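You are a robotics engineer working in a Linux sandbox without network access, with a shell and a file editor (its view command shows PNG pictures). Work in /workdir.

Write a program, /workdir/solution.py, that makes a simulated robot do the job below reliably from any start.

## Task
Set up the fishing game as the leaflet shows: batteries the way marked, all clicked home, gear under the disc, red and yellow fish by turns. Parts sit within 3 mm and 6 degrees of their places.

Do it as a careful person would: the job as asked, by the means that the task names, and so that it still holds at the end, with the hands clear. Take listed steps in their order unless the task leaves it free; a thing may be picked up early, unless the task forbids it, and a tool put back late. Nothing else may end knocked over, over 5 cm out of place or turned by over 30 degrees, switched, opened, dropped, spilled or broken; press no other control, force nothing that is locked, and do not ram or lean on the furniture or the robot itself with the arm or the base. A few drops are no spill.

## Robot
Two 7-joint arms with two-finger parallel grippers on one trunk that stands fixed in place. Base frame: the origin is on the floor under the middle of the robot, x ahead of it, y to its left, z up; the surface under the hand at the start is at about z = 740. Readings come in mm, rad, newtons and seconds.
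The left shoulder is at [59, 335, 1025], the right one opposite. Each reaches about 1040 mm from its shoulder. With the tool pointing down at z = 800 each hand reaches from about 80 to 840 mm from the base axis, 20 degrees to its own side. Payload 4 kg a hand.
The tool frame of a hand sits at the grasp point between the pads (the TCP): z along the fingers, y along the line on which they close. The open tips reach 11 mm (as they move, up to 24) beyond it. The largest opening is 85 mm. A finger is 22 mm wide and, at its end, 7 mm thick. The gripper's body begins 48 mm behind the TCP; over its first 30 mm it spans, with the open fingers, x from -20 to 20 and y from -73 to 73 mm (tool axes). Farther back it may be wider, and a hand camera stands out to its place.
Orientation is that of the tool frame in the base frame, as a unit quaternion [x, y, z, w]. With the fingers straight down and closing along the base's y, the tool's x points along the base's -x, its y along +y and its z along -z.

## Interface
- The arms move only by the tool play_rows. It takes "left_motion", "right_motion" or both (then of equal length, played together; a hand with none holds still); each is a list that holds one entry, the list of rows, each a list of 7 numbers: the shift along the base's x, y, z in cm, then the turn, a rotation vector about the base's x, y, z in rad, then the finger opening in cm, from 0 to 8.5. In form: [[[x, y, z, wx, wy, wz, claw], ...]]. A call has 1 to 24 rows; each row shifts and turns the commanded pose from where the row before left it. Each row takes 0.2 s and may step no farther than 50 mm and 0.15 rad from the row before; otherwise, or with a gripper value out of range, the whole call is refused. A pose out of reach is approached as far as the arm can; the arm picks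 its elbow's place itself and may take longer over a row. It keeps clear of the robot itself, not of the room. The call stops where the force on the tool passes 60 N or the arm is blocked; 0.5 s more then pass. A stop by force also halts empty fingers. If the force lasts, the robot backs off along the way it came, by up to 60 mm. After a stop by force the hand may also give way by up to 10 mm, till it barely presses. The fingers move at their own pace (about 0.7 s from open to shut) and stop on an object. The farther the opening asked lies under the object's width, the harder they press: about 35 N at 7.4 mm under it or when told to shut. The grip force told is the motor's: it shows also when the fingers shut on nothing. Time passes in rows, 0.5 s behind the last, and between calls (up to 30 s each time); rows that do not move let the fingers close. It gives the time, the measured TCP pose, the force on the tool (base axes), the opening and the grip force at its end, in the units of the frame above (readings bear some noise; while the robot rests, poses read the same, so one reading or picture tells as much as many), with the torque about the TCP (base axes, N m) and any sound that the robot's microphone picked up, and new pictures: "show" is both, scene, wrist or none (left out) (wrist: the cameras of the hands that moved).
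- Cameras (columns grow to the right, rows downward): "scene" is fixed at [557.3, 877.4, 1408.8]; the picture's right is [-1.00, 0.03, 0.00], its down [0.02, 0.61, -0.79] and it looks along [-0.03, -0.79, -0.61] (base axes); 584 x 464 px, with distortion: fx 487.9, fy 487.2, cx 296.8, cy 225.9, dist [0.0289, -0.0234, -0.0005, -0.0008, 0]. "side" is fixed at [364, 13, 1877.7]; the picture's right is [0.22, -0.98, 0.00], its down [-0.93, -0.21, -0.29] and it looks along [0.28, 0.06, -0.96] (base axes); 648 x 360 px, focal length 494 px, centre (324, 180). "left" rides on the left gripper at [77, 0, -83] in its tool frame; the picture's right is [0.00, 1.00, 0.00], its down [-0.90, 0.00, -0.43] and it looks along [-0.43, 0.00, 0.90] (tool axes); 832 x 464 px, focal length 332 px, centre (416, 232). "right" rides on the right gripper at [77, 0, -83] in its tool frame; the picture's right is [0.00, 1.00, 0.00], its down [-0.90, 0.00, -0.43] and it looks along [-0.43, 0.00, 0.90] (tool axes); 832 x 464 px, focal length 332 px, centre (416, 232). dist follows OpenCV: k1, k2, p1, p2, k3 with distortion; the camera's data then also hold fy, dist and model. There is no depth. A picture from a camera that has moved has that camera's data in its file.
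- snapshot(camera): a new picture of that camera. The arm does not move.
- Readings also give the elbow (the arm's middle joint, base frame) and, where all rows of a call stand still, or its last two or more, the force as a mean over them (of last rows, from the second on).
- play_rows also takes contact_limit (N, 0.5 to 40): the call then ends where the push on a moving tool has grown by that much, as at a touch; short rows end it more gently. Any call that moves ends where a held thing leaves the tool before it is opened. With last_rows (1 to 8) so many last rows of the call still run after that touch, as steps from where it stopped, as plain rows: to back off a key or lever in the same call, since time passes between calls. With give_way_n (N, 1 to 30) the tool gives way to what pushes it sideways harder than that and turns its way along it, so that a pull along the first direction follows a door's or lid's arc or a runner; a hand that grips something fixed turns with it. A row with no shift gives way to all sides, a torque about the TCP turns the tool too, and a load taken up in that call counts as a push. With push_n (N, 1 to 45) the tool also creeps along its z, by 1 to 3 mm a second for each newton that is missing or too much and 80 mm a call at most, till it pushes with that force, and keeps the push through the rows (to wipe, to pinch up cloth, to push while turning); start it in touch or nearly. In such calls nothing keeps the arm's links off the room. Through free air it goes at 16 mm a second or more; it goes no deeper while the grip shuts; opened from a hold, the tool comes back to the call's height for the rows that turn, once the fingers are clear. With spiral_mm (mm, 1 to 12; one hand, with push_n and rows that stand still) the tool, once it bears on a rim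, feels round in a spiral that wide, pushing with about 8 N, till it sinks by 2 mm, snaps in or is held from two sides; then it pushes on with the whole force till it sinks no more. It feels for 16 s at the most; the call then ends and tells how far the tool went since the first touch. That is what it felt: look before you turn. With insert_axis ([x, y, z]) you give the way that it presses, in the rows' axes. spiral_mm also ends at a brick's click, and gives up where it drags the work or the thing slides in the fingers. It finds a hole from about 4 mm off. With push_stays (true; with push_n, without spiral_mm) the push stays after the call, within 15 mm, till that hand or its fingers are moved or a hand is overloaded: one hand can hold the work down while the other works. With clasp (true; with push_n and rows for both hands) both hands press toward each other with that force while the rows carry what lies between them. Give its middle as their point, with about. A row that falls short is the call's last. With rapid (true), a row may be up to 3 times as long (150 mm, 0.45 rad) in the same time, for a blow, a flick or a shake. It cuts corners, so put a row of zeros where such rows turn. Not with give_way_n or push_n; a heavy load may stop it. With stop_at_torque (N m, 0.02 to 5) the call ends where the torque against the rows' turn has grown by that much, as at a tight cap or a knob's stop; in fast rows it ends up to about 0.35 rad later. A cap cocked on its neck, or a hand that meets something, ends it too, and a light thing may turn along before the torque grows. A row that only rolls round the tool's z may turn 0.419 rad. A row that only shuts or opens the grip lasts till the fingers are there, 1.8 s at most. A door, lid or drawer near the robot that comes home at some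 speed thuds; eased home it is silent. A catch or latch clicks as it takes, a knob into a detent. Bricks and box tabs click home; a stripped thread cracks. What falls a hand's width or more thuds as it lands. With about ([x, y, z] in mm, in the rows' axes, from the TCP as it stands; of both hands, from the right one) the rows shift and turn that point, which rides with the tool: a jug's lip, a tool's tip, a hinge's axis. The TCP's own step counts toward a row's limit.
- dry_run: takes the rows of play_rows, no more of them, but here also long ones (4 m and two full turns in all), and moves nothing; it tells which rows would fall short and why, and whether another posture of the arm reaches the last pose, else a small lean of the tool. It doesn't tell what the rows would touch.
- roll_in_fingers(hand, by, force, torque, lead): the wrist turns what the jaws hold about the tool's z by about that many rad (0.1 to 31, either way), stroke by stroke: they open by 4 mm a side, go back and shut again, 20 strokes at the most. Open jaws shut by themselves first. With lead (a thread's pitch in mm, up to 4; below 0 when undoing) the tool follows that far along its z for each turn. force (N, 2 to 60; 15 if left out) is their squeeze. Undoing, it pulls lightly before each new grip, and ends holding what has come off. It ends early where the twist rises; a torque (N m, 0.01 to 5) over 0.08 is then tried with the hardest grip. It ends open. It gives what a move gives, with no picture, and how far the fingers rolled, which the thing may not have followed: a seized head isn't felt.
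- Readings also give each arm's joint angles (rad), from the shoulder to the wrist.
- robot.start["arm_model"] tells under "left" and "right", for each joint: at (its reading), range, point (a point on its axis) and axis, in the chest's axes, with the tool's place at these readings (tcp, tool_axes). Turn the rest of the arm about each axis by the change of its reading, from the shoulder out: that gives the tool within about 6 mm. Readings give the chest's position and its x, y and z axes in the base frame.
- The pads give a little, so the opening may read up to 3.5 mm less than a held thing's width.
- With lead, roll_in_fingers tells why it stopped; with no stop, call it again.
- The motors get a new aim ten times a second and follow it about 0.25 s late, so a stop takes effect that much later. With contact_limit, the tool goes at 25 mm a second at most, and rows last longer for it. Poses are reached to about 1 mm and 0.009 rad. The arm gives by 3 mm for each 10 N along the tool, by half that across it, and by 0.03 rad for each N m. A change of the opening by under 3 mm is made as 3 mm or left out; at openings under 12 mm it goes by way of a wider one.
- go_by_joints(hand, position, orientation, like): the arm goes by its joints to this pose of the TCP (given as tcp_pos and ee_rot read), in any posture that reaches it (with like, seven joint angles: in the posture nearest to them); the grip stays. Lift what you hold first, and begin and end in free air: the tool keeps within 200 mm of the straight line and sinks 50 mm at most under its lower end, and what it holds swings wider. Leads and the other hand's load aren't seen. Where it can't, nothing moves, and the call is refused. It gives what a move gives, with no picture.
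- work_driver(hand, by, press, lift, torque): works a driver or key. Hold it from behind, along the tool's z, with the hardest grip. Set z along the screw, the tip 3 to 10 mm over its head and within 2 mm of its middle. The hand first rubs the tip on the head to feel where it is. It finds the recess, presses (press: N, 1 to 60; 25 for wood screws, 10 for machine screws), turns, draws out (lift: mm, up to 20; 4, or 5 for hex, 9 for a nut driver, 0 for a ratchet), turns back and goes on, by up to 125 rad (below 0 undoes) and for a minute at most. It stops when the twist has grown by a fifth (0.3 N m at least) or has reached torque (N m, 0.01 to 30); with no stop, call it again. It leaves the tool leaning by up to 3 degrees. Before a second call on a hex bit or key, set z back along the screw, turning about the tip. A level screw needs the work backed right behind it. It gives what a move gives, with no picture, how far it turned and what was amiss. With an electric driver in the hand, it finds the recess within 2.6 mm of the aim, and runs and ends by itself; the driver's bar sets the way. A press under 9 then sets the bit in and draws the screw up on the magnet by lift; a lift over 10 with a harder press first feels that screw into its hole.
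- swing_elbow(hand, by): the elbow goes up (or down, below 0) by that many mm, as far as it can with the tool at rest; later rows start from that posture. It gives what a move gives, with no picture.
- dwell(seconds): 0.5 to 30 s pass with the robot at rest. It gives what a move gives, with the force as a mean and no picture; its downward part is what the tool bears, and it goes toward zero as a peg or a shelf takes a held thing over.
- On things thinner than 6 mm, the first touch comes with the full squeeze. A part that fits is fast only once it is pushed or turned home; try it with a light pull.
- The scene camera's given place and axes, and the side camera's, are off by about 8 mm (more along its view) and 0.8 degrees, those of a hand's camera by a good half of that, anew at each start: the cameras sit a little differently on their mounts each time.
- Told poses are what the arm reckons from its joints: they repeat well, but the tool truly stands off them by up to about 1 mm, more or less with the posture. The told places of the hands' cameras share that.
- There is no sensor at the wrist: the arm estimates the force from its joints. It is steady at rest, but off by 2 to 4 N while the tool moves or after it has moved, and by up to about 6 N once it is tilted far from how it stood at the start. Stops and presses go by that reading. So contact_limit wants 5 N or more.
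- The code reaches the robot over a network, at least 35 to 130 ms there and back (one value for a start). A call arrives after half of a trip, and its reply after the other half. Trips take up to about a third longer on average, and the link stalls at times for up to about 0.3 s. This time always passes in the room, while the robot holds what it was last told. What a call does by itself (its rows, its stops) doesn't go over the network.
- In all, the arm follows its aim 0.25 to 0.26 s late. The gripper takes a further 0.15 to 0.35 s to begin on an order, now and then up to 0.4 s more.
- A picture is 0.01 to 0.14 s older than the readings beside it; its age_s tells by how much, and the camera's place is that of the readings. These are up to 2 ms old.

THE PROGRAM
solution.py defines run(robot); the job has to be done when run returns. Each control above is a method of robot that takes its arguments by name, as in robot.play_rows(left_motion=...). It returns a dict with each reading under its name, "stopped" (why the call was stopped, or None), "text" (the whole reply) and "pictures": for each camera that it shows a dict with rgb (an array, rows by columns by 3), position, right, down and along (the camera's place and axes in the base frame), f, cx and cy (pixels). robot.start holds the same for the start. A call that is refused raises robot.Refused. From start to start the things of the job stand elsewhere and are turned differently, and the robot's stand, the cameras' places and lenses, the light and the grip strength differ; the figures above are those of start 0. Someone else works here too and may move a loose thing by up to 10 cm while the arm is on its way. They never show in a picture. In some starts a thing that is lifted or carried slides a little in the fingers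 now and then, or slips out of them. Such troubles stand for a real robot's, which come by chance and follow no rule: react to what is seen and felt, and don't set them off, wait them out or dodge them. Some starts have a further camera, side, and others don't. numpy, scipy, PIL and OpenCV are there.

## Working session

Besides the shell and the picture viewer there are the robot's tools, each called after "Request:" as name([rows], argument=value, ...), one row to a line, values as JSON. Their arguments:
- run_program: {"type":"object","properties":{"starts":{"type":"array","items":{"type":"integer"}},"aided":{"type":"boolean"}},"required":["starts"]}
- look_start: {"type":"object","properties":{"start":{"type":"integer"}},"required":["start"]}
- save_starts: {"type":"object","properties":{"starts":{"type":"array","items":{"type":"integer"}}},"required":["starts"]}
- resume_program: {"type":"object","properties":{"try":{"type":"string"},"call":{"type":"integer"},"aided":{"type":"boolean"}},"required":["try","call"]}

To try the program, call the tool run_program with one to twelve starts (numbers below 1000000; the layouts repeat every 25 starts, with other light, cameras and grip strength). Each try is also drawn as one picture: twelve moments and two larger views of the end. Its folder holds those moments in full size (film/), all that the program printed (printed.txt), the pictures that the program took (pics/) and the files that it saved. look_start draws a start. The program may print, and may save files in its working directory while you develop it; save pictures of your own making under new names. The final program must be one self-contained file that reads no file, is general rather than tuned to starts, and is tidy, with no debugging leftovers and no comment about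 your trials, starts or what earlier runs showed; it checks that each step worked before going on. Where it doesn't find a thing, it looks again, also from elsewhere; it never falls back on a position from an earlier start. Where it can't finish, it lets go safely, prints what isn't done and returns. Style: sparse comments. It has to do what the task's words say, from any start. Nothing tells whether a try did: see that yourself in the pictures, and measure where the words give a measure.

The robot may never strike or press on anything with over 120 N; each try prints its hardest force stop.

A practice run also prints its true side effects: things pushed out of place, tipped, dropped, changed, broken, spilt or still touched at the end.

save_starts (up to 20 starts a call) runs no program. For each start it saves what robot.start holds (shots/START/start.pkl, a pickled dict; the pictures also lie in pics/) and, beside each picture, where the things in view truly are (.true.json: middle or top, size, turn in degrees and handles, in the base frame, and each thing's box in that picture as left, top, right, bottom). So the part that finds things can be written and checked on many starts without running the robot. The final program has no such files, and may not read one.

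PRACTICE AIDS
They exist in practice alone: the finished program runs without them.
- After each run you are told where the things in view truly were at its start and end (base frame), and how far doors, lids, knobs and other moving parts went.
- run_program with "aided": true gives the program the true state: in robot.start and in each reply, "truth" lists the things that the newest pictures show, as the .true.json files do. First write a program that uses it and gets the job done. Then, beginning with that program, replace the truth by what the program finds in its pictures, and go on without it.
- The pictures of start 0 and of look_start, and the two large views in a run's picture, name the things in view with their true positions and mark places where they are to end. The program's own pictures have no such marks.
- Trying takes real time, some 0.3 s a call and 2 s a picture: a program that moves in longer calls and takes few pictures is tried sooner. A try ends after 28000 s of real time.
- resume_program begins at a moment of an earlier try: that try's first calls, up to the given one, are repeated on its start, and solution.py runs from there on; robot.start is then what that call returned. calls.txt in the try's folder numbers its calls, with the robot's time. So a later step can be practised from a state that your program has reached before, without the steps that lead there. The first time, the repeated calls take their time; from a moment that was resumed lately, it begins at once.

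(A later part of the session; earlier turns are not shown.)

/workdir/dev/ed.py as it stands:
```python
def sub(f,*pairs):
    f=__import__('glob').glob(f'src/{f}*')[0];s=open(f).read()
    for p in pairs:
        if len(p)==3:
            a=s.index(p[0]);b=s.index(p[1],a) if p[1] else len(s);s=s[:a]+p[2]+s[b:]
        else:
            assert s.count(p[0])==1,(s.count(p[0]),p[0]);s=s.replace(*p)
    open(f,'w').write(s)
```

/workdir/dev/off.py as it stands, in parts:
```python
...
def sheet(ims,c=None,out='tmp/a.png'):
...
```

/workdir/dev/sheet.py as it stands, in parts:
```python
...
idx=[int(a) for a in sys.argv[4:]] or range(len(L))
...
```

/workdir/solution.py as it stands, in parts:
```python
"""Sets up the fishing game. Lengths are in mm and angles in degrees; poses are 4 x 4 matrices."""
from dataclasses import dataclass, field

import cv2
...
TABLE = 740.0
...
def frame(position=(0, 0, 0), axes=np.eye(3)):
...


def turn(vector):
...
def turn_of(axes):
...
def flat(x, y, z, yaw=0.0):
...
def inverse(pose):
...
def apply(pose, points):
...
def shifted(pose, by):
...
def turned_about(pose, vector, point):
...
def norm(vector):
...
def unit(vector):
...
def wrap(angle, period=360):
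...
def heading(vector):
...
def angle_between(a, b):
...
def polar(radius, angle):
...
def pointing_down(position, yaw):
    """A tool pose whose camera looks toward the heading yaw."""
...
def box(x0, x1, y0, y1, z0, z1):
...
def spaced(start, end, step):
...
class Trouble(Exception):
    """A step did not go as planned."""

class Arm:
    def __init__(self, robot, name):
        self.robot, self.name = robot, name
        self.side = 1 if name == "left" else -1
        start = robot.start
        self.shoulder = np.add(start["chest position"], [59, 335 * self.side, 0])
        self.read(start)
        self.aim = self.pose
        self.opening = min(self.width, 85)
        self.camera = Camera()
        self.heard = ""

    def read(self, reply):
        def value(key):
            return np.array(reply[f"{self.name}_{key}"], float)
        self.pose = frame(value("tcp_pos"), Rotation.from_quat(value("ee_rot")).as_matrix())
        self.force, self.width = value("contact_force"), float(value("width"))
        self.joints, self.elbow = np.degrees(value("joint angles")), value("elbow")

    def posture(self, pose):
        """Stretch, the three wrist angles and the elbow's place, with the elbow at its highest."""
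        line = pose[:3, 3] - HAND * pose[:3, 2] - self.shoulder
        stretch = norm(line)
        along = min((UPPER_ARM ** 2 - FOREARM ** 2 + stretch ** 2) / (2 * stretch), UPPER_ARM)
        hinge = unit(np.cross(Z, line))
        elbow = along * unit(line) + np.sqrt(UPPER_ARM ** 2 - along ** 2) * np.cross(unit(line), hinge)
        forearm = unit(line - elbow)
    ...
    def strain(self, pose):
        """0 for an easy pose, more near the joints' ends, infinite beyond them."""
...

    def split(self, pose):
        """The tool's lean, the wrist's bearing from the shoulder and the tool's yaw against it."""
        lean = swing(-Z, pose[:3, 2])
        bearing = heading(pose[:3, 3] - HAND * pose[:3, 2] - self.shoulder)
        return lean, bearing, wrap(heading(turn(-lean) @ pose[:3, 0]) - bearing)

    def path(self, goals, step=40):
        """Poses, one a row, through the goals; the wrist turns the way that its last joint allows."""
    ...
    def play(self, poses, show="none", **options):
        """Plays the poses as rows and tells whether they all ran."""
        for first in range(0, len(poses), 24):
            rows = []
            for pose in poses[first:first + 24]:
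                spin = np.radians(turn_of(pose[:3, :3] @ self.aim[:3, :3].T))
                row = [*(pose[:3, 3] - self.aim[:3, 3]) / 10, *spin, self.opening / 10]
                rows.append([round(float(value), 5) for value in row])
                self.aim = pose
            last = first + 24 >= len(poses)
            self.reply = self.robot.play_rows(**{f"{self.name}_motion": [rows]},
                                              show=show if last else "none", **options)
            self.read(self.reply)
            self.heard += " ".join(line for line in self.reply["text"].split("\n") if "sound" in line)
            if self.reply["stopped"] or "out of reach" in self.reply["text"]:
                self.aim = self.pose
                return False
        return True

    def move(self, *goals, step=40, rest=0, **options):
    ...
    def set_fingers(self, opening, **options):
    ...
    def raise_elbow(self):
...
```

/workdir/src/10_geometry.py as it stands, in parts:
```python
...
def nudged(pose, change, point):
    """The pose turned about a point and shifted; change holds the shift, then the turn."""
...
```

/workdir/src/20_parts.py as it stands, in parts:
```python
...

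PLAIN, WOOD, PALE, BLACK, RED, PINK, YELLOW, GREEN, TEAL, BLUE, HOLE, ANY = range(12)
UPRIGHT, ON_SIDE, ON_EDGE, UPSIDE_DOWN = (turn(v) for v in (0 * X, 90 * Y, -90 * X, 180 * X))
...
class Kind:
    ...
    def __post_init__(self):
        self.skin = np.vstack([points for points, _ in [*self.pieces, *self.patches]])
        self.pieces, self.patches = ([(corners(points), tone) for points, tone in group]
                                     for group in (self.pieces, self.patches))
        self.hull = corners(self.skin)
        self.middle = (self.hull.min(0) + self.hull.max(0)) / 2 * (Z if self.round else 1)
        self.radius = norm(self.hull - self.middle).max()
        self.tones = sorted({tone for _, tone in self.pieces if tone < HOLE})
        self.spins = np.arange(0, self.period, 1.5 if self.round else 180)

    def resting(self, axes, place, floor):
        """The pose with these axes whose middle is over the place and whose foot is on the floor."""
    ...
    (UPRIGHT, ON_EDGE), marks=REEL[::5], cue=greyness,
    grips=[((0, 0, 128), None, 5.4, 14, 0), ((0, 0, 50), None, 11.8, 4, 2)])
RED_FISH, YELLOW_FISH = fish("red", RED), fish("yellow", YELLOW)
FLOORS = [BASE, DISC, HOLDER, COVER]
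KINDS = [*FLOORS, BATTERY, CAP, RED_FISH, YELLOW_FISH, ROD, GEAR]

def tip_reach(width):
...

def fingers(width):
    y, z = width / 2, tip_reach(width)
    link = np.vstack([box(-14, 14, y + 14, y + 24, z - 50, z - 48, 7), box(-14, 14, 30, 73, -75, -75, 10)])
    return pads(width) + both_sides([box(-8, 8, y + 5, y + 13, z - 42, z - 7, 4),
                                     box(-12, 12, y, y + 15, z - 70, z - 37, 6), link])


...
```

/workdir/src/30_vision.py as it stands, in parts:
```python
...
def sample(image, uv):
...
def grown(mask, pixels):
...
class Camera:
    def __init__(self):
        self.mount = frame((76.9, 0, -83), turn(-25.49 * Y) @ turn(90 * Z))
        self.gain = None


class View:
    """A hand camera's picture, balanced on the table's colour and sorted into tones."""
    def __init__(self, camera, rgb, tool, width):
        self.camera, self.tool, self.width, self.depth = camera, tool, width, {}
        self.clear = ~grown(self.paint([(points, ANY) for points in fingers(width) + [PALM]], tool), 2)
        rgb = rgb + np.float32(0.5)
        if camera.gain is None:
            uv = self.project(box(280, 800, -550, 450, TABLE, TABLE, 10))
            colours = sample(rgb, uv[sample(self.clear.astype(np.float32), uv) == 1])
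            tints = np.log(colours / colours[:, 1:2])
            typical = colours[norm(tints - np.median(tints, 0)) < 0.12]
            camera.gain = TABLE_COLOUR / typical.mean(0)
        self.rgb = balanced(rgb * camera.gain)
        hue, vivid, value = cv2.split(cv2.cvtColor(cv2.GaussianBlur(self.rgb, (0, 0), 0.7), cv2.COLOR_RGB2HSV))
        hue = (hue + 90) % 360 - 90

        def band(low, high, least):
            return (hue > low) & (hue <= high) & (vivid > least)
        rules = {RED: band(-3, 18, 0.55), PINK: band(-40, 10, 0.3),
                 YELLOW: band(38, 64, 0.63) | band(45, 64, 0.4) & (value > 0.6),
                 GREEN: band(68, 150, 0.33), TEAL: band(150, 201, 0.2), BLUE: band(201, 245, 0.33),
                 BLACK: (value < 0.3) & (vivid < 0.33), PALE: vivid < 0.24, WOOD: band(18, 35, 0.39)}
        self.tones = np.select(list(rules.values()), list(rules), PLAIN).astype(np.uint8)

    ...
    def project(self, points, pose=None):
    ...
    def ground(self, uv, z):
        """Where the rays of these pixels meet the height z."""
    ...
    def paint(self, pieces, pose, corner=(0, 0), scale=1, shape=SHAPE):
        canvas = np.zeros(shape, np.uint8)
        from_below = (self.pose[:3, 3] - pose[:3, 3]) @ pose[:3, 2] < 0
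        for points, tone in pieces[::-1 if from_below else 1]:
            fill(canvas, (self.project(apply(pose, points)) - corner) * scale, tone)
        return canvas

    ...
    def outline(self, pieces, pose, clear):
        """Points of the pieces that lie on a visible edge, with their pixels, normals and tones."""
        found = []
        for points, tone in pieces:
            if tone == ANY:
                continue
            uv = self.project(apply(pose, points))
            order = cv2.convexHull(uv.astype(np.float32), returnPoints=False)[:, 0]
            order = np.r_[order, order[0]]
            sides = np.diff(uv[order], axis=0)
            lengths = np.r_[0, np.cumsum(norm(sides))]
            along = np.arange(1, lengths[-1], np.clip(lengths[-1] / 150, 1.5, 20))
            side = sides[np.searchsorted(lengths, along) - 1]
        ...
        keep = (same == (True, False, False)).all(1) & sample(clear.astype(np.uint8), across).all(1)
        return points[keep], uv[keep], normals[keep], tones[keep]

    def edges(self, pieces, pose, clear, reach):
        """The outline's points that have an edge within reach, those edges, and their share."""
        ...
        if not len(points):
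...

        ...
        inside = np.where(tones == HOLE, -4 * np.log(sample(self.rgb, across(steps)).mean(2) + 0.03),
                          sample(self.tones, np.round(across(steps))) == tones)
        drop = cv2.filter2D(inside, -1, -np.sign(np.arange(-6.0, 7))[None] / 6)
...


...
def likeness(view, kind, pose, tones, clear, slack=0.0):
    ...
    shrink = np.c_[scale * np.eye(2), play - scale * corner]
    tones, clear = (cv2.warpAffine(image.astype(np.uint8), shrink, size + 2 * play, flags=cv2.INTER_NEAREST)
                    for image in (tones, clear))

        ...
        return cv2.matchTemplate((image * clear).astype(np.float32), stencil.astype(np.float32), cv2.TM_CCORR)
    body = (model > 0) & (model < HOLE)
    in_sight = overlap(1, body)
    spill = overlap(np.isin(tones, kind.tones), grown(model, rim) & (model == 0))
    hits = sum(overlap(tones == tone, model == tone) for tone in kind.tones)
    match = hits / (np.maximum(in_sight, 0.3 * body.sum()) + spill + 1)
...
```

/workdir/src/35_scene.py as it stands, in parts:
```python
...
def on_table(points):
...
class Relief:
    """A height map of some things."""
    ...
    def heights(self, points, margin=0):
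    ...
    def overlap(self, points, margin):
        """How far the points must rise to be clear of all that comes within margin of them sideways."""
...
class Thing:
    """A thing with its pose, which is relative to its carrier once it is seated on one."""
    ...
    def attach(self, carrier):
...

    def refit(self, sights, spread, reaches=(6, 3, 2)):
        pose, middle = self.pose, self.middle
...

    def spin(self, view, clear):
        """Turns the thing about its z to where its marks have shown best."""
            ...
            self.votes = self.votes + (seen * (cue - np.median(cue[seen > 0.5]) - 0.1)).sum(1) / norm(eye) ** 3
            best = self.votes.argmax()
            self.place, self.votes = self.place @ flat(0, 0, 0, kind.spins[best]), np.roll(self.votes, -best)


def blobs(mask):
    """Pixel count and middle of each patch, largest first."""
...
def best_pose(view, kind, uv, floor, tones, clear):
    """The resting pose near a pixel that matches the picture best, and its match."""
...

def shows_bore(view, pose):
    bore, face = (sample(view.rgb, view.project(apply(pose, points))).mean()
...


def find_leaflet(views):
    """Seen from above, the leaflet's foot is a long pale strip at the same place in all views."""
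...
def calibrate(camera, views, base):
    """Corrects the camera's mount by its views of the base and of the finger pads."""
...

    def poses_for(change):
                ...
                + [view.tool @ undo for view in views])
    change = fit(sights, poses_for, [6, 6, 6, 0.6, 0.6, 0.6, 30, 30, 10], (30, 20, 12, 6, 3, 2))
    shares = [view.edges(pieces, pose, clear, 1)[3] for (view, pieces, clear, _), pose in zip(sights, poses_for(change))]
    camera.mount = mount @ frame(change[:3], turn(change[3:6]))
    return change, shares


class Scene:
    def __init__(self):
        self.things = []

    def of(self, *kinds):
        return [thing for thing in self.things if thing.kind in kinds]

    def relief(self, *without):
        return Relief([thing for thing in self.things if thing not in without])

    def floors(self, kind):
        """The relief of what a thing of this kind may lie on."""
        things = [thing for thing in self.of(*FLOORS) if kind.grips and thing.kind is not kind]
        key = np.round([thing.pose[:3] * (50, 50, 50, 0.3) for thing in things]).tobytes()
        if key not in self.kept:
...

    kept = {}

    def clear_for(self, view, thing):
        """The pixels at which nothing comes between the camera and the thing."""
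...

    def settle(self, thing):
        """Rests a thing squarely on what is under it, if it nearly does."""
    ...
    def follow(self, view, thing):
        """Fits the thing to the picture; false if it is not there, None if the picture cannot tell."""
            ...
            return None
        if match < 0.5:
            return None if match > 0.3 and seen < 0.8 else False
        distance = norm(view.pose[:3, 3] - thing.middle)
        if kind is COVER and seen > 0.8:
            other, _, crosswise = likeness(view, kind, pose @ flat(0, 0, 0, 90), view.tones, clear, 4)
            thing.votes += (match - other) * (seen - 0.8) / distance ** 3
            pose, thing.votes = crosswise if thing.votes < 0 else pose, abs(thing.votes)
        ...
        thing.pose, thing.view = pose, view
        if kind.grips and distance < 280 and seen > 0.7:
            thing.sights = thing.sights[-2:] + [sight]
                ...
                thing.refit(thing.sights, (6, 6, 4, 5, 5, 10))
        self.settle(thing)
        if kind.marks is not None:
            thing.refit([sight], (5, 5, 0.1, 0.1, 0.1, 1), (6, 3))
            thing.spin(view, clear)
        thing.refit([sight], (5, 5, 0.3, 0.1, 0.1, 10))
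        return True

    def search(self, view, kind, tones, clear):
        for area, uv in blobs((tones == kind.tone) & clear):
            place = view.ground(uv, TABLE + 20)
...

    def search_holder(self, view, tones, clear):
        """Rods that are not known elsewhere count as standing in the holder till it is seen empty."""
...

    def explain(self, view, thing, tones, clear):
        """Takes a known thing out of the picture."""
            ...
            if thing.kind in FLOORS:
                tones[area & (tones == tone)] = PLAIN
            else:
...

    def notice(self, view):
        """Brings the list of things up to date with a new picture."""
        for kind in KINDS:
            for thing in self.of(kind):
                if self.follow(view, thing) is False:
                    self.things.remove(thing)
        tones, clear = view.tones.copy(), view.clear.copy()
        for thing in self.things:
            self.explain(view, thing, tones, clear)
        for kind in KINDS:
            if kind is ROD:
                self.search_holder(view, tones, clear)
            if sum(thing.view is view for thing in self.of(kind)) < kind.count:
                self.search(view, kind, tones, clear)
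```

View /workdir/tmp/a.png

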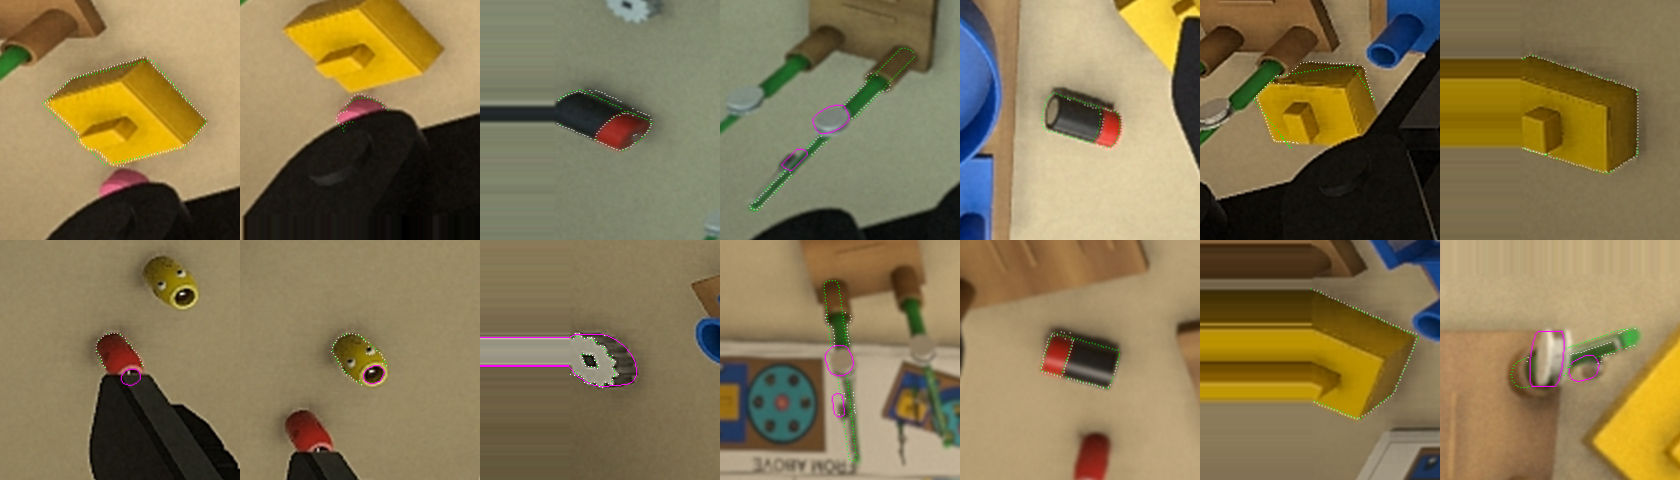

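```bash
cd /workdir && python3 - <<'E'
exec(open('dev/ed.py').read())
sub('20',("PLAIN, WOOD, PALE, BLACK, RED, PINK, YELLOW, GREEN, TEAL, BLUE, HOLE, ANY = range(12)","WOOD, PALE, BLACK, RED, PINK, YELLOW, GREEN, TEAL, BLUE, HOLE, ANY = (1 << bit for bit in range(11))"),
("((0, 0, 50), None, 11.8, 4, 2)","((0, 0, 42), None, 11.8, 4, 2)"))
sub('30',("canvas = np.zeros(shape, np.uint8)","canvas = np.zeros(shape, np.uint16)"),
("BLACK: (value < 0.3) & (vivid < 0.33), PALE: vivid < 0.24, WOOD: band(18, 35, 0.39)}","BLACK: (value < 0.3) & (vivid < 0.33) | (value < 0.5) & (vivid < 0.2),\n                 PALE: (value > 0.25) & (vivid < 0.24), WOOD: band(18, 35, 0.39)}"),
("PINK: band(-40, 10, 0.3),","PINK: band(-40, 0, 0.3) | band(0, 10, 0.3) & (vivid < 0.6),"),
("self.tones = np.select(list(rules.values()), list(rules), PLAIN).astype(np.uint8)","self.tones = sum(np.uint16(tone) * rule for tone, rule in rules.items())"),
("return points[keep], uv[keep], normals[keep], tones[keep]","return points[keep], uv[keep], normals[keep], tones[keep].astype(int)"),
("sample(self.tones, np.round(across(steps))) == tones)","sample(self.tones, np.round(across(steps))) & tones > 0)"),
("cv2.warpAffine(image.astype(np.uint8)","cv2.warpAffine(image.astype(np.uint16)"),
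("np.isin(tones, kind.tones)","tones & sum(kind.tones) > 0"),("overlap(tones == tone,","overlap(tones & tone > 0,"))
sub('35',("blobs((tones == kind.tone) & clear)","blobs((tones & kind.tone > 0) & clear)"),
("tones[area & (tones == tone)] = PLAIN","tones[area] &= ~np.uint16(tone)"),
('''        if match < 0.5:
            return None if match > 0.3 and seen < 0.8 else False
        distance = norm(view.pose[:3, 3] - thing.middle)
''','''        if match < 0.5:
            return None if match > 0.2 and (seen < 0.8 or kind is ROD) else False
        distance = norm(view.pose[:3, 3] - thing.middle)
        if thing.view and distance > 280 and seen < 0.7 and kind.grips:
            return None
'''),
('''    def refit(self''','''    def spin''','''    def refit(self, sights, spread, reaches=(6, 3, 2), axes=UPRIGHT):
        """Fits the pose; spread says how far it may shift along and turn about the axes."""
        pose, middle = self.pose, self.middle

        def changed(change):
            return nudged(pose, (change.reshape(2, 3) @ axes.T).ravel(), middle)
        change = fit(sights, lambda trial: [changed(trial)] * len(sights), spread, reaches)
        self.pose = changed(change)
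        return change

'''),
('''        if kind.grips and distance < 280 and seen > 0.7:''','''        if kind.grips and distance < 280 and seen > 0.7 and not thing.carrier:'''),
('''        self.settle(thing)
''','''        if not thing.carrier:
            self.settle(thing)
'''),
('''    kept = {}

''',''),("        self.things = []\n","        self.things, self.kept = [], {}\n        self.base, self.held = Thing(BASE, np.eye(4)), None\n        self.seated = []\n"),
('''    def of(self''','''    def floors''','''    def of(self, *kinds):
        return [thing for thing in self.things if thing.kind in kinds]

    def loose(self, kind):
        return [thing for thing in self.of(kind) if not thing.carrier]

    def relief(self, *without):
        return Relief([thing for thing in self.things if thing is not self.held and thing not in without])

'''),
("if kind.grips and thing.kind is not kind]","\n                  if kind.grips and thing.kind is not kind and thing is not self.held]"),
('''    def search_holder''','''    def search_base(self, view):
        """Looks for the base together with the parts that are on it."""
        parts = [(apply(inverse(self.base.pose) @ thing.pose, points), tone if thing.kind in FLOORS else ANY)
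                 for thing in self.seated for points, tone in thing.kind.pieces]
        whole = copy(BASE)
        whole.pieces = BASE.pieces + parts
        clear = view.clear
        if self.held:
            clear = clear & (view.paint(self.held.kind.pieces, self.held.pose) == 0)
        patches = [blob for blob in blobs(grown((view.tones & BLUE > 0) & clear, 1))[:3]
                   if blob[0] > 1500 and on_table(view.ground(blob[1], TABLE))]
        match, pose = max((best_pose(view, whole, uv, TABLE, view.tones, clear) for _, uv in patches),
                          key=first, default=(0, None))
        if match > 0.65:
            self.base.pose = pose
            self.base.refit([(view, whole.pieces, clear, 1)], (10, 10, 0.1, 0.1, 0.1, 10), (20, 10, 5, 3))
            points, _, _, share = view.edges(whole.pieces, self.base.pose, clear, 3)
            if share > 0.55 and len(points) > 120:
                self.things += [self.base] + self.seated
                self.base.view, view.depth = view, {}

    def search_holder'''),
('''    def notice(''',None,'''    def notice(self, view):
        """Brings the list of things up to date with a new picture."""
        if self.base in self.things and self.follow(view, self.base) is False:
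            self.things = [thing for thing in self.things if thing not in [self.base] + self.seated]
        if self.base not in self.things:
            self.search_base(view)
        if self.base not in self.things:
            return
        for kind in KINDS:
            for thing in self.loose(kind):
                if self.follow(view, thing) is False:
                    self.things.remove(thing)
        tones, clear = view.tones.copy(), view.clear.copy()
        for thing in self.things:
            self.explain(view, thing, tones, clear)
        for kind in KINDS:
            if kind is ROD:
                self.search_holder(view, tones, clear)
            if sum(thing.view is view or bool(thing.carrier) for thing in self.of(kind)) < kind.count:
                self.search(view, kind, tones, clear)


'''),
('''        thing.refit([sight], (5, 5, 0.3, 0.1, 0.1, 10))
        return True
''','''        if kind is BASE:
            thing.refit([sight], (5, 5, 0.5, 0.1, 0.1, 5), (10, 5, 3, 2))
            points, _, _, share = view.edges(kind.pieces, thing.pose, clear, 2)
            thing.match = match, seen, len(points), share
            return bool(share > 0.55)
        thing.refit([sight], (5, 5, 0.3, 0.1, 0.1, 10))
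        return True
'''),
('''    change = fit(sights, poses_for, [6''','''class Scene''','''    change = fit(sights, poses_for, [6, 6, 6, 0.6, 0.6, 0.6, 30, 30, 10], (30, 20, 12, 6, 3, 2))
    if all(view.edges(pieces, pose, clear, 2)[3] > 0.75
           for (view, pieces, clear, _), pose in zip(sights[:len(views)], poses_for(change))):
        camera.mount, camera.calibrated = mount @ frame(change[:3], turn(change[3:6])), True


'''))
sub('30',("        self.gain = None\n","        self.gain, self.calibrated = None, False\n"),
("tones & sum(kind.tones) > 0","tones & sum(own) > 0"),("for tone in kind.tones)","for tone in own)"),
("    body = (model > 0)","    own = {tone for _, tone in kind.pieces if tone < HOLE}\n    body = (model > 0)"))
sub('20',("        self.tones = sorted({tone for _, tone in self.pieces if tone < HOLE})\n",""),
("self.spins = np.arange(0, self.period, 1.5 if self.round else 180)","self.spins = wrap(np.arange(0, self.period, 1.5 if self.round else 180), self.period)"),
("KINDS = [*FLOORS,","KINDS = [DISC, HOLDER, COVER,"),
("def fingers(width):","@lru_cache(200)\ndef fingers(width):"))
sub('10',("from dataclasses import dataclass, field\n","from copy import copy\nfrom dataclasses import dataclass, field\nfrom functools import lru_cache\n"))
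sub('40',('''            self.heard += " ".join(line for line in self.reply["text"].split("\\n") if "sound" in line)\n''',''),
('''        self.heard = ""\n''','''        self.home = pointing_down((350, 500 * self.side, 1000), 90 * self.side)\n'''),
("        self.read(start)\n","        self.clicked = False\n        self.read(start)\n"),
('''value("elbow")\n''','''value("elbow")
        self.clicked |= any(line.startswith("heard") and ("snap" in line or "click" in line)
                            for line in reply.get("text", "").split("\\n"))
        self.reply = reply

    def picture(self):
        return self.camera, self.reply["pictures"][self.name]["rgb"], self.pose, self.width
'''),
('''            self.reply = self.robot.play_rows(**{f"{self.name}_motion": [rows]},
                                              show=show if last else "none", **options)
            self.read(self.reply)
''','''            self.read(self.robot.play_rows(**{f"{self.name}_motion": [rows]}, show=show if last else "none", **options))
'''),
('''    def split(''','''    def eased(self, pose):
        """The pose, leaning just enough for the wrist to be within reach."""
        axis = unit(np.cross(pose[:3, 3] - self.shoulder, Z))
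        for _ in range(40):
            stretch, _, bend, _, _ = self.posture(pose)
            if stretch < 726 and bend < 113:
                break
            pose = turned_about(pose, axis, pose[:3, 3])
        return pose

    def split('''))
E
cat > src/50_plan.py <<'E'
# ---------------------------------------------------------------- planning

HOVER = 55
PITCHES = (0, 10, -10, 20, -20, 30, -30, 40, 50, 60)


@dataclass(eq=False)
class Seat:
    """Where a part goes. It enters from depth above; free is the cost of any other turn about its z."""
    kind: Kind
    carrier: Thing
    place: np.ndarray
    depth: float = 0
    free: float = 0
    clicks: bool = False
    release: float = 0
    part: Thing = None

    @property
    def pose(self):
        return self.carrier.pose @ self.place if self.carrier else self.place

    def goals(self, hold):
        """Cost and pose of each way to let go of a part that has the pose hold in the hand."""
        spins = [(0, spin) for spin in range(0, 360, self.kind.period)]
        level = 90 - heading(hold[1])
        if abs(self.place[2, 2]) < 0.5:
            spins = [(0, level), (0, level + 180)] if self.kind.round else spins
        elif self.free < np.inf:
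            spins += [(self.free, level + spin) for spin in range(0, 360, 20)]
        pose = shifted(self.pose, self.release * Z)
        return [(cost, pose @ flat(0, 0, 0, spin)) for cost, spin in spins]


@dataclass
class Plan:
    cost: float = np.inf
    arm: Arm = None
    thing: Thing = None
    hold: np.ndarray = None
    width: float = 0
    seat: Seat = None
    goal: np.ndarray = None


def cheapest(plans):
    return min(plans, key=lambda plan: plan.cost, default=Plan())


def gape(width):
    return min(round(width + 13), 85)


def grasps(thing):
    """Cost, the thing's pose in the hand and the width of each way to take hold of it."""
    up = thing.pose[2, :3]
    for point, directions, width, depth, cost in thing.kind.grips:
        start = heading(up) if abs(up[2]) < 0.97 else 0
        for across in directions or [np.r_[polar(1, start + angle), 0] for angle in range(0, 360, 15)]:
            roll = abs(across @ up)
            for pitch in PITCHES if roll < 0.55 else ():
                along = turn(across * pitch) @ unit(across * (across @ up) - up)
                axes = np.column_stack([np.cross(across, along), across, along])
                tool = frame(point - axes @ (np.clip(-pitch / 6, -4, 4), 0, tip_reach(width) - depth), axes)
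                lowest = ((apply(tool, fingers(width)[0]) - point) @ up).min()
                yield (cost + 5 * roll + abs(pitch) / 40 + (pitch / 40) ** 2,
                       inverse(shifted(tool, -up * (lowest + depth))), width)


def fits_hand(kind, hold, width):
    x, y, z = apply(hold, kind.skin[::3]).T
    squeezed = (abs(x) < 11.5) & (z < tip_reach(width) - 3) & (abs(y) > width / 2 + 1.5)
    return not (squeezed | (abs(x) < 26) & (z < -44) | (z < -72)).any()


class Planner:
    def __init__(self, scene, arms):
        self.scene, self.arms = scene, arms
        self.failed = []

    def cost(self, arm, tool, opening, relief, load=np.zeros((0, 3))):
        """What it costs the arm to come down to a pose and to leave it upward."""
        cost = arm.strain(tool)
        if cost == np.inf or any(norm(other.home[:2, 3] - tool[:2, 3]) < 270 for other in self.arms if other is not arm):
            return np.inf
        tips, wrist = apply(tool, np.vstack(fingers(opening))), apply(tool, WRIST)
        if relief.overlap(tips, 2) > 0 or relief.overlap(wrist, 8) > -4 or wrist[:, 1].min() < min(-660, tool[1, 3] - 80):
            return np.inf
        cost += sum(price for points, margin, price in
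                    ((tips, 5, 1), (tips, 10, 0.2), (wrist, 14, 1.5), (wrist, 20, 0.5), (wrist, 30, 0.2))
                    if relief.overlap(points, margin) > 0)
        cost += sum(3 for other, pose in self.failed if other is arm and norm(pose[:2, 3] - tool[:2, 3]) < 15
                    and norm(turn_of(pose[:3, :3] @ tool[:3, :3].T)) < 25)
        rise = max(relief.overlap(np.vstack([tips, wrist, apply(tool, load)]), 20) + 10, HOVER)
        return cost + 0.5 * arm.strain(shifted(tool, rise * Z))

    def placing(self, arm, thing, hold, width, seat, relief, limit=np.inf):
        best = Plan(limit)
        load = apply(hold, thing.kind.hull)
        for cost, goal in seat.goals(hold):
            tool = goal @ inverse(hold)
            cost += norm(turn_of(tool[:3, :3] @ hold[:3, :3] @ thing.pose[:3, :3].T)) / 900
            if seat.kind is DISC and seat.carrier:
                cost += max(-tool[:3, 0] @ seat.carrier.pose[:3, 0], 0) * 2
            if cost < best.cost and tool[2, 2] < -0.35:
                cost += self.cost(arm, tool, round(width + 4), relief, load)
                best = cheapest([best, Plan(cost, arm, thing, hold, width, seat, goal)])
        return best if best.arm else Plan()

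    def transfer(self, thing, seats, relief):
        """The cheapest way to take the thing to one of the seats, which come with a cost."""
        picks = []
        for cost, hold, width in grasps(thing):
            tool = thing.pose @ inverse(hold)
            for arm in self.arms:
                way = norm(tool[:2, 3] - arm.pose[:2, 3]) + 2 * norm(turn_of(tool[:3, :3] @ arm.pose[:3, :3].T))
                picks.append((cost + min(way / 100, 0.4) + way / 5000, arm, hold, width, tool))
        best = Plan()
        for cost, arm, hold, width, tool in sorted(picks, key=first):
            if cost < best.cost:
                cost += self.cost(arm, tool, gape(width), relief, apply(hold, thing.kind.hull))
            if cost < best.cost and fits_hand(thing.kind, hold, width):
                for extra, seat in seats:
                    plan = self.placing(arm, thing, hold, width, seat, relief, best.cost - cost - extra)
                    plan.cost += cost + extra
                    best = cheapest([best, plan])
        return best

    def spots(self, thing, rest, relief):
        """A few seats on the bare table, within easy reach and well away from other things."""
        places = box(380, 720, -400, 400, TABLE, TABLE, 15)
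        room = int(thing.kind.radius) + 12
        costs = (np.where(relief.heights(places, room) > TABLE, np.inf, 0)
                 + (relief.heights(places, room + 24) > TABLE) + 2 * (relief.heights(places, 120) > TABLE + 90)
                 + norm(places - (520, 0, TABLE)) / 300 + norm(places - thing.middle) / 1000)
        seats = []
        while len(seats) < (4 if thing.kind.round and abs(rest[2, 2]) > 0.9 else 24) and costs.min() < np.inf:
            place = places[costs.argmin()]
            for yaw in range(0, 360, 360 if thing.kind.round and abs(rest[2, 2]) > 0.9 else 45):
                seats.append((costs.min(), Seat(thing.kind, None, thing.kind.resting(turn(Z * yaw) @ rest, place, TABLE))))
            costs[norm(places - place) < 130] = np.inf
        return seats

    def choose(self, things, seat):
        """A plan that takes one of the things to the seat, or first to a better spot on the table."""
        reliefs = {thing: self.scene.relief(thing, *self.scene.of(BATTERY) and [
            other for other in self.scene.seated if other.kind is BATTERY]) for thing in things}
        best = cheapest(self.transfer(thing, [(0, seat)], reliefs[thing]) for thing in things)
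        for thing, relief in reliefs.items():
            for rank, rest in enumerate(thing.kind.rests):
                if best.cost > 6 + 8 * rank:
                    spots = [(cost + 3 + min(self.transfer(Thing(thing.kind, spot.pose), [(0, seat)], relief).cost,
                                             20 + 10 * rank), spot) for cost, spot in self.spots(thing, rest, relief)]
                    best = cheapest([best, self.transfer(thing, sorted(spots, key=first), relief)])
        return best


E
cat > src/60_job.py <<'E'
# ---------------------------------------------------------------- the job

def close_to(a, b, distance, angle):
    return norm(a[:3, 3] - b[:3, 3]) < distance and norm(turn_of(a[:3, :3] @ b[:3, :3].T)) < angle


class Job:
    def __init__(self, robot):
        self.arms = [Arm(robot, "left"), Arm(robot, "right")]
        self.scene = Scene()
        self.planner = Planner(self.scene, self.arms)
        self.arm, self.view = self.arms[1], None

    # ---- moving and looking

    def go(self, *poses, look=False, **options):
        if look:
            options.update(rest=2, show="wrist")
        if not self.arm.move(*poses, **options):
            self.check_hold()
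            self.planner.failed.append((self.arm, poses[-1]))
            raise Trouble(f"the {self.arm.name} arm stopped short")
        self.check_hold()
        if look:
            self.view = View(*self.arm.picture())
            if self.scene.held:
                self.see_held()
            self.scene.notice(self.view)

    def check_hold(self):
        if self.scene.held and self.arm.width < self.arm.opening + 2:
            kind = self.scene.held.kind
            self.scene.things.remove(self.scene.held)
            self.scene.held = None
            raise Trouble(f"the {kind.name} is not in the hand")

    def travel(self, goal, look=True):
        """Goes to the goal, or to a pose above it, well over everything near the way."""
        arm, relief = self.arm, self.scene.relief()
        body = np.vstack([WRIST[::2], *fingers(round(arm.opening))])
        if self.scene.held:
            body = np.vstack([body, apply(self.scene.held.place, self.scene.held.kind.hull)])
        poses = [arm.aim] + arm.path([goal], 29)
        for _ in range(2):
            needs = np.array([pose[2, 3] + max(relief.overlap(apply(pose, body), 100) + 18, 0) for pose in poses])
            tops = np.minimum(np.maximum.accumulate(needs), np.maximum.accumulate(needs[::-1])[::-1])
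            poses = [arm.eased(shifted(pose, (top - pose[2, 3]) * Z)) for pose, top in zip(poses, tops)]
        self.go(*self.column(arm.aim, poses[0][2, 3]), *poses, look=look)
        arm.raise_elbow()

    def column(self, foot, top):
        """Poses straight up from the foot to the height top."""
        return [self.arm.eased(shifted(foot, rise * Z)) for rise in spaced(0, top - foot[2, 3], 35)]

    def come_down(self, goal):
        self.go(*self.column(goal, self.arm.aim[2, 3])[::-1], look=True)

    def over(self, goal):
        """Whether the hand is in the column over the goal."""
        return close_to(self.arm.eased(shifted(goal, (self.arm.aim[2, 3] - goal[2, 3]) * Z)), self.arm.aim, 8, 12)

    def use(self, arm):
        if arm is not self.arm:
            self.travel(self.arm.home, look=False)
            self.arm = arm

    def look_at(self, place, yaw, height=200):
        """A look at a place on the table; the yaw counts from the shoulder's bearing."""
        if not self.scene.held:
            self.use(min(self.arms, key=lambda arm: norm(place - arm.shoulder[:2]) - 130 * (arm is self.arm)))
        away = place - self.arm.shoulder[:2]
        place = self.arm.shoulder[:2] + unit(away) * np.clip(norm(away), 330, 760)
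        place[1] = np.clip(place[1], -480 if self.arm.side < 0 else -220, 480 if self.arm.side > 0 else 220)
        self.travel(self.arm.eased(pointing_down((*place, TABLE + height), heading(away) + self.arm.side * yaw)))

    def find(self, kind):
        """Looks near the hand, then all over the table, till a loose thing of the kind is known."""
        here = self.arm.pose[:2, 3]
        spots = sorted((np.array((x, y)) for x in (420, 720) for y in (-430, -140, 140, 430)),
                       key=lambda spot: norm(spot - here))
        looks = [(here, 180), (here, 70), (here, 290)] + [(spot, yaw) for yaw in (180, 70) for spot in spots]
        for place, yaw in looks:
            if self.scene.loose(kind):
                break
            self.look_at(place, yaw, 250)
        if not self.scene.loose(kind):
            raise Missing(f"no {kind.name} is to be seen")
        return self.scene.loose(kind)

    # ---- first looks

    def snap(self, pose):
        self.go(pose, rest=2, show="wrist")
        return self.arm.picture()

    def calibrate_arm(self, shots):
        arm = self.arm
        for x, y in ((580, 230), (520, 60), (620, -60), (450, 200)):
            shots.append(self.snap(arm.eased(pointing_down((x, y * arm.side, 1020), -90 * arm.side))))
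            view = View(*shots[-1])
            match, base = rough_base(view, BASE, view.clear)
            if match < 0.55:
                continue
            for yaw in (-90 * arm.side, 90 * arm.side):
                away = apply(base, BASE.middle)[:2] - polar(10, yaw) - arm.shoulder[:2]
                place = arm.shoulder[:2] + unit(away) * min(norm(away), 660)
                shots.append(self.snap(pointing_down((*place, 935), yaw)))
            views = [View(*shot) for shot in shots[-3:]]
            match, base = max((rough_base(view, BASE, view.clear) for view in views), key=first)
            calibrate(arm.camera, views, base)
            if arm.camera.calibrated:
                return
        raise Missing("the base is not to be seen")

    def survey(self):
        shots = [arm.picture() for arm in self.arms]
        for shot in shots:
            View(*shot)
        for self.arm in self.arms:
            shots.append(self.snap(pointing_down((580, 360 * self.arm.side, 1020), 90 * self.arm.side)))
        self.go(self.arm.home)
        for self.arm in self.arms:
            self.calibrate_arm(shots)
            if self.arm is self.arms[0]:
                self.go(self.arm.home)
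        views = [View(*shot) for shot in shots]
        self.scene.things += find_leaflet(views)
        for view in views:
            self.scene.notice(view)

    def read_mark(self, y):
        """The heading, on the base, of the red plus end of the battery that is drawn in a bay."""
        base = self.scene.base
        for yaw in (None, 180, 90, 270):
            self.find(BASE)
            if yaw:
                self.look_at(apply(base.pose, (132, y, 0))[:2], yaw, 170)
                self.find(BASE)
            ends = [apply(base.pose, box(x - 4, x + 4, y - 5, y + 5, 20, 20, 1)) for x in (140, 124)]
            outer, inner = ((sample(base.view.tones, np.round(base.view.project(end))) & RED > 0).mean() for end in ends)
            if abs(outer - inner) > 0.3:
                return 0 if outer > inner else 180
        raise Missing("the marks in the battery bays cannot be read")

    # ---- taking

    def see_held(self, spread=None):
        """Measures how the part lies between the fingers."""
        thing, view = self.scene.held, self.view
        axes, known = view.tool[:3, :3], thing.place
        sights = [(view, thing.kind.pieces, self.scene.clear_for(view, thing), 1)]
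        slide = thing.refit(sights, (5, 0.3, 4, 0.5, 10, 0.5), (16, 10, 5, 3, 2), axes)
        thing.slide = slide
        if abs(slide[2]) < 2 and abs(slide[4]) < 3:
            thing.place = known
            thing.tight = thing.refit(sights, (3, 0.3, 0.2, 0.3, 0.7, 0.5), (10, 5, 3, 2), axes)
        if thing.kind.marks is not None:
            thing.spin(view, sights[0][2], 20)
            thing.refit(sights, (1, 0.3, 0.1, 0.1, 0.1, 3), (3, 2), axes)
        del view.depth[thing]

    def approach(self, seat):
        """Brings a hand over a part for the seat, till a close look bears the plan out."""
        thing = None
        for _ in range(10):
            self.find(BASE)
            things = self.find(seat.kind)
            plan = self.planner.choose([thing] if thing in things else things, seat)
            if not plan.arm:
                self.look_at(things[0].middle[:2], np.random.uniform(60, 300), 150)
                continue
            thing = plan.thing
            hover = shifted(thing.pose @ inverse(plan.hold), HOVER * Z)
            self.use(plan.arm)
            self.arm.opening = gape(plan.width)
            if not self.over(hover):
                self.travel(hover)
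            elif abs(self.arm.aim[2, 3] - hover[2, 3]) > 15:
                self.come_down(hover)
            elif thing.view is self.view:
                return plan
            else:
                self.planner.failed.append((self.arm, hover))
        raise Trouble(f"no hand can take the {seat.kind.name}")

    def take(self, plan):
        arm, thing = self.arm, plan.thing
        tool = thing.pose @ inverse(plan.hold)
        self.go(shifted(tool, (arm.aim[2, 3] - tool[2, 3]) * Z), shifted(tool, 35 * Z), step=20, rest=2)
        if not arm.move(tool, step=5, rest=1, contact_limit=8):
            if arm.pose[2, 3] > tool[2, 3] + 2.5:
                self.planner.failed.append((arm, tool))
                raise Trouble(f"the fingers met something above the {thing.kind.name}")
            self.go(shifted(arm.aim, 1.5 * Z))
        arm.set_fingers(plan.width - 9)
        if abs(arm.width - plan.width) > 3.5:
            self.planner.failed.append((arm, tool))
            raise Trouble(f"the fingers did not close on the {thing.kind.name}")
        thing.attach(arm)
        thing.place[1, 3] = plan.hold[1, 3]
        self.scene.held, arm.clicked = thing, False
        self.go(arm.aim, look=True)
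        self.go(shifted(arm.aim, 36 * Z), step=9)

    # ---- putting

    def line_up(self, plan):
        """Brings the held part over its seat; gives the plan as the last close look has it."""
        seat, thing, arm = plan.seat, plan.thing, self.arm
        for _ in range(8):
            if seat.carrier:
                self.find(BASE)
                if seat.carrier.kind is DISC:
                    self.scene.follow(self.view, seat.carrier)
            relief = self.scene.relief(*[other for other in self.scene.seated if other.kind is BATTERY])
            plan = self.planner.placing(arm, thing, thing.place, plan.width, seat, relief)
            if not plan.arm:
                break
            hover = shifted(plan.goal @ inverse(thing.place), (seat.depth + 14) * Z)
            if not self.over(hover):
                self.travel(hover)
            elif abs(arm.aim[2, 3] - hover[2, 3]) > 8:
                self.come_down(hover)
            elif not seat.carrier or seat.carrier.view is self.view:
                return plan
            else:
                self.planner.failed.append((arm, hover))
        raise Trouble(f"the {seat.kind.name} cannot be lined up as it is held")

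    def put(self, plan):
        """Lowers the part into its seat and lets go; where it stands on a rim, tries again beside."""
        arm, seat, thing = self.arm, plan.seat, plan.thing
        for offset in (0 * X, 0 * X, X, -X, Y, -Y):
            plan = self.line_up(plan)
            tool = plan.goal @ inverse(thing.place)
            tool = shifted(tool, 1.3 * turn(Z * heading(tool[:3, 0])) @ offset)
            entry = shifted(tool, (seat.depth + 4) * Z)
            self.go(shifted(tool, (arm.aim[2, 3] - tool[2, 3]) * Z), entry, step=8, rest=2)
            arm.aim = arm.pose
            arm.move(entry, entry, shifted(tool, (0 if seat.release else -4) * Z), step=2.5, rest=1, contact_limit=7)
            self.check_hold()
            short = arm.pose[2, 3] - tool[2, 3]
            self.short = short
            if short < (3.5 if seat.carrier else 8):
                break
            self.go(shifted(tool, (seat.depth + 14) * Z), step=8, look=True)
        else:
            raise Trouble(f"the {seat.kind.name} does not go in")
        self.let_go()
        if seat.carrier:
            thing.pose = shifted(plan.goal, (min(seat.release, 9) - seat.release) * Z)
            thing.attach(seat.carrier)
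            self.scene.seated.append(thing)
            seat.part = thing
        self.go(shifted(arm.aim, 15 * Z), step=5)
        self.go(shifted(tool, HOVER * Z), step=15, look=True)

    def let_go(self):
        self.scene.held.attach(None)
        self.scene.held = None
        self.arm.set_fingers(self.arm.width + (4 if self.arm.width > 13 else 10))

    def in_place(self, seat):
        part = seat.part
        expected = part.place
        found = self.scene.follow(self.view, part)
        off = norm(apply(part.place, part.kind.middle) - apply(expected, part.kind.middle))
        part.off = found, off
        return found and off < 3

    def press(self, seat, force):
        """Presses the part home with shut fingers."""
        relief = self.scene.relief()
        middle = apply(seat.pose, seat.kind.middle)
        top = np.r_[middle[:2], apply(seat.pose, seat.kind.hull)[:, 2].max()]
        start = (min(seat.release, 9) + 7) * Z
        options = []
        for arm in self.arms:
            for yaw in range(0, 360, 30):
                for pitch in PITCHES:
                    tool = pointing_down(top, heading(self.scene.base.pose[:, 0]) + yaw) @ frame(axes=turn(Y * pitch))
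                    tool = tool @ frame((8.2 * np.sign(pitch), 0, -tip_reach(0)))
                    cost = abs(pitch) / 20 + abs(wrap(yaw, 180)) / 90 + 0.5 * (arm is not self.arm)
                    cost += norm(turn_of(tool[:3, :3] @ arm.pose[:3, :3].T)) / 100
                    options.append((cost + self.planner.cost(arm, shifted(tool, start), 0, relief), arm, tool))
        cost, arm, tool = min(options, key=first)
        if cost == np.inf:
            raise Trouble(f"no hand can press the {seat.kind.name}")
        self.use(arm)
        arm.opening = 0
        on_base = inverse(self.scene.base.pose) @ tool
        if not self.over(tool):
            self.travel(shifted(tool, HOVER * Z))
            tool = self.scene.base.pose @ on_base
            if not self.scene.loose(BASE) or not self.over(tool):
                raise Trouble("the base has moved")
        self.go(*self.column(shifted(tool, start), arm.aim[2, 3])[::-1], step=12, rest=3)
        arm.move(shifted(tool, -(6 + 0.7 * force) * Z), step=2.5, contact_limit=force)
        short = arm.pose[2, 3] - tool[2, 3]
        self.short = short
        self.go(shifted(arm.aim, 20 * Z), step=10)
        if short < 2.5:
            seat.part.pose = shifted(seat.part.pose, (middle[2] - seat.part.middle[2]) * Z)
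        arm.opening = 40
        self.go(shifted(tool, HOVER * Z), look=True)
        return short < 2.5

    def recover(self):
        """Sets down what the hand still holds, frees the hand and looks again."""
        arm, thing = self.arm, self.scene.held
        if thing:
            relief = self.scene.relief()
            plans = []
            for rank, rest in enumerate(thing.kind.rests):
                for cost, spot in self.planner.spots(thing, rest, relief):
                    plans.append(self.planner.placing(arm, thing, thing.place, arm.width, spot, relief))
                    plans[-1].cost += cost + 5 * rank
            if not cheapest(plans).arm:
                raise Trouble(f"there is no place for the {thing.kind.name}")
            self.put(cheapest(plans))
        else:
            if arm.width > arm.opening + 2:
                arm.set_fingers(arm.width + 8)
            self.travel(arm.eased(shifted(arm.aim, max(TABLE + 170 - arm.aim[2, 3], 0) * Z)))

    def fill(self, seat):
        if not seat.part:
            plan = self.approach(seat)
            self.take(plan)
            self.put(plan)
            seat.home = not seat.clicks or self.arm.clicked
            if not seat.part:
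                return False
            if not self.in_place(seat) and not self.arm.clicked:
                self.scene.seated.remove(seat.part)
                self.scene.things.remove(seat.part)
                seat.part = None
                raise Trouble(f"the {seat.kind.name} does not sit in its place")
        for force in (22, 32):
            if not seat.home:
                self.arm.clicked = False
                seat.home = self.press(seat, force) and (self.arm.clicked or force > 30)
        return seat.home

    def fit_part(self, seat):
        upset = None
        for _ in range(10):
            try:
                if upset:
                    self.recover()
                    upset = None
                if self.fill(seat):
                    return seat.part
            except Trouble as trouble:
                upset = trouble
                print(f"Trying again: {trouble}.")
        raise Missing(f"the {seat.kind.name} could not be fitted")

    def assemble(self):
        self.survey()
        base = self.scene.base
        for y, release in ((15, 9.3), (-15, 14)):
            place = flat(132, y, 32.8, self.read_mark(y)) @ frame((-0.7, 0, 0), ON_SIDE)
            self.fit_part(Seat(BATTERY, base, place, 8, clicks=True, release=release))
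        self.fit_part(Seat(COVER, base, flat(132, 0, 28), 18, np.inf, clicks=True))
        self.fit_part(Seat(GEAR, base, flat(58, 0, 20), 11, np.inf))
        disc = self.fit_part(Seat(DISC, base, flat(0, 0, 23), 42, 2))
        self.fit_part(Seat(CAP, base, flat(0, 0, 64), 9, clicks=True))
        yaw = heading(disc.place[:, 0])
        disc.place = disc.place @ flat(0, 0, 0, wrap(yaw, 60) - yaw)
        for kind, pockets in ((RED_FISH, POCKETS[::2]), (YELLOW_FISH, POCKETS[1::2])):
            for at in pockets:
                self.fit_part(Seat(kind, disc, flat(*at, 12), 15, 2))
        for at in SOCKETS:
            self.fit_part(Seat(ROD, base, flat(*at, 20), 30, 2))
        self.travel(self.arm.home, look=False)


def run(robot):
    try:
        Job(robot).assemble()
    except (Missing, Trouble) as problem:
        print(f"Not done: {problem}.")
E
python3 - <<'E'
exec(open('/workdir/dev/ed.py').read())
sub('40',('class Arm:','class Missing(Exception):\n    """The job cannot go on."""\n\n\nclass Arm:'))
sub('35',('''        patches = [blob for''','''        if match > 0.65''','''        match, pose = rough_base(view, whole, clear)
'''),('def shows_bore','''def rough_base(view, kind, clear):
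    spots = [uv for area, uv in blobs(grown((view.tones & BLUE > 0) & clear, 1))[:3]
             if area > 1500 and on_table(view.ground(uv, TABLE))]
    return max((best_pose(view, kind, uv, TABLE, view.tones, clear) for uv in spots), key=first, default=(0, None))


def shows_bore'''),("def spin(self, view, clear):","def spin(self, view, clear, limit=180):"),
("best = self.votes.argmax()","best = np.where(abs(kind.spins) <= limit, self.votes, -np.inf).argmax()"))
E
cat > dev/debug.py <<'E'


import pickle, time, traceback
_run = run
def run(robot):
    np.set_printoptions(precision=1, suppress=True, linewidth=250)
    LOG = []; out = open('out.txt', 'w'); S = dict(t=0, job=None, truth=None); CALLS = []
    NAMES = {'fishing game base': BASE, 'drive gear': GEAR, 'pond disc': DISC, 'red toy fish': RED_FISH, 'yellow toy fish': YELLOW_FISH, 'toy fishing rod': ROD, 'round battery': BATTERY, 'battery cover': COVER, 'hub cap': CAP, 'parts holder': HOLDER}
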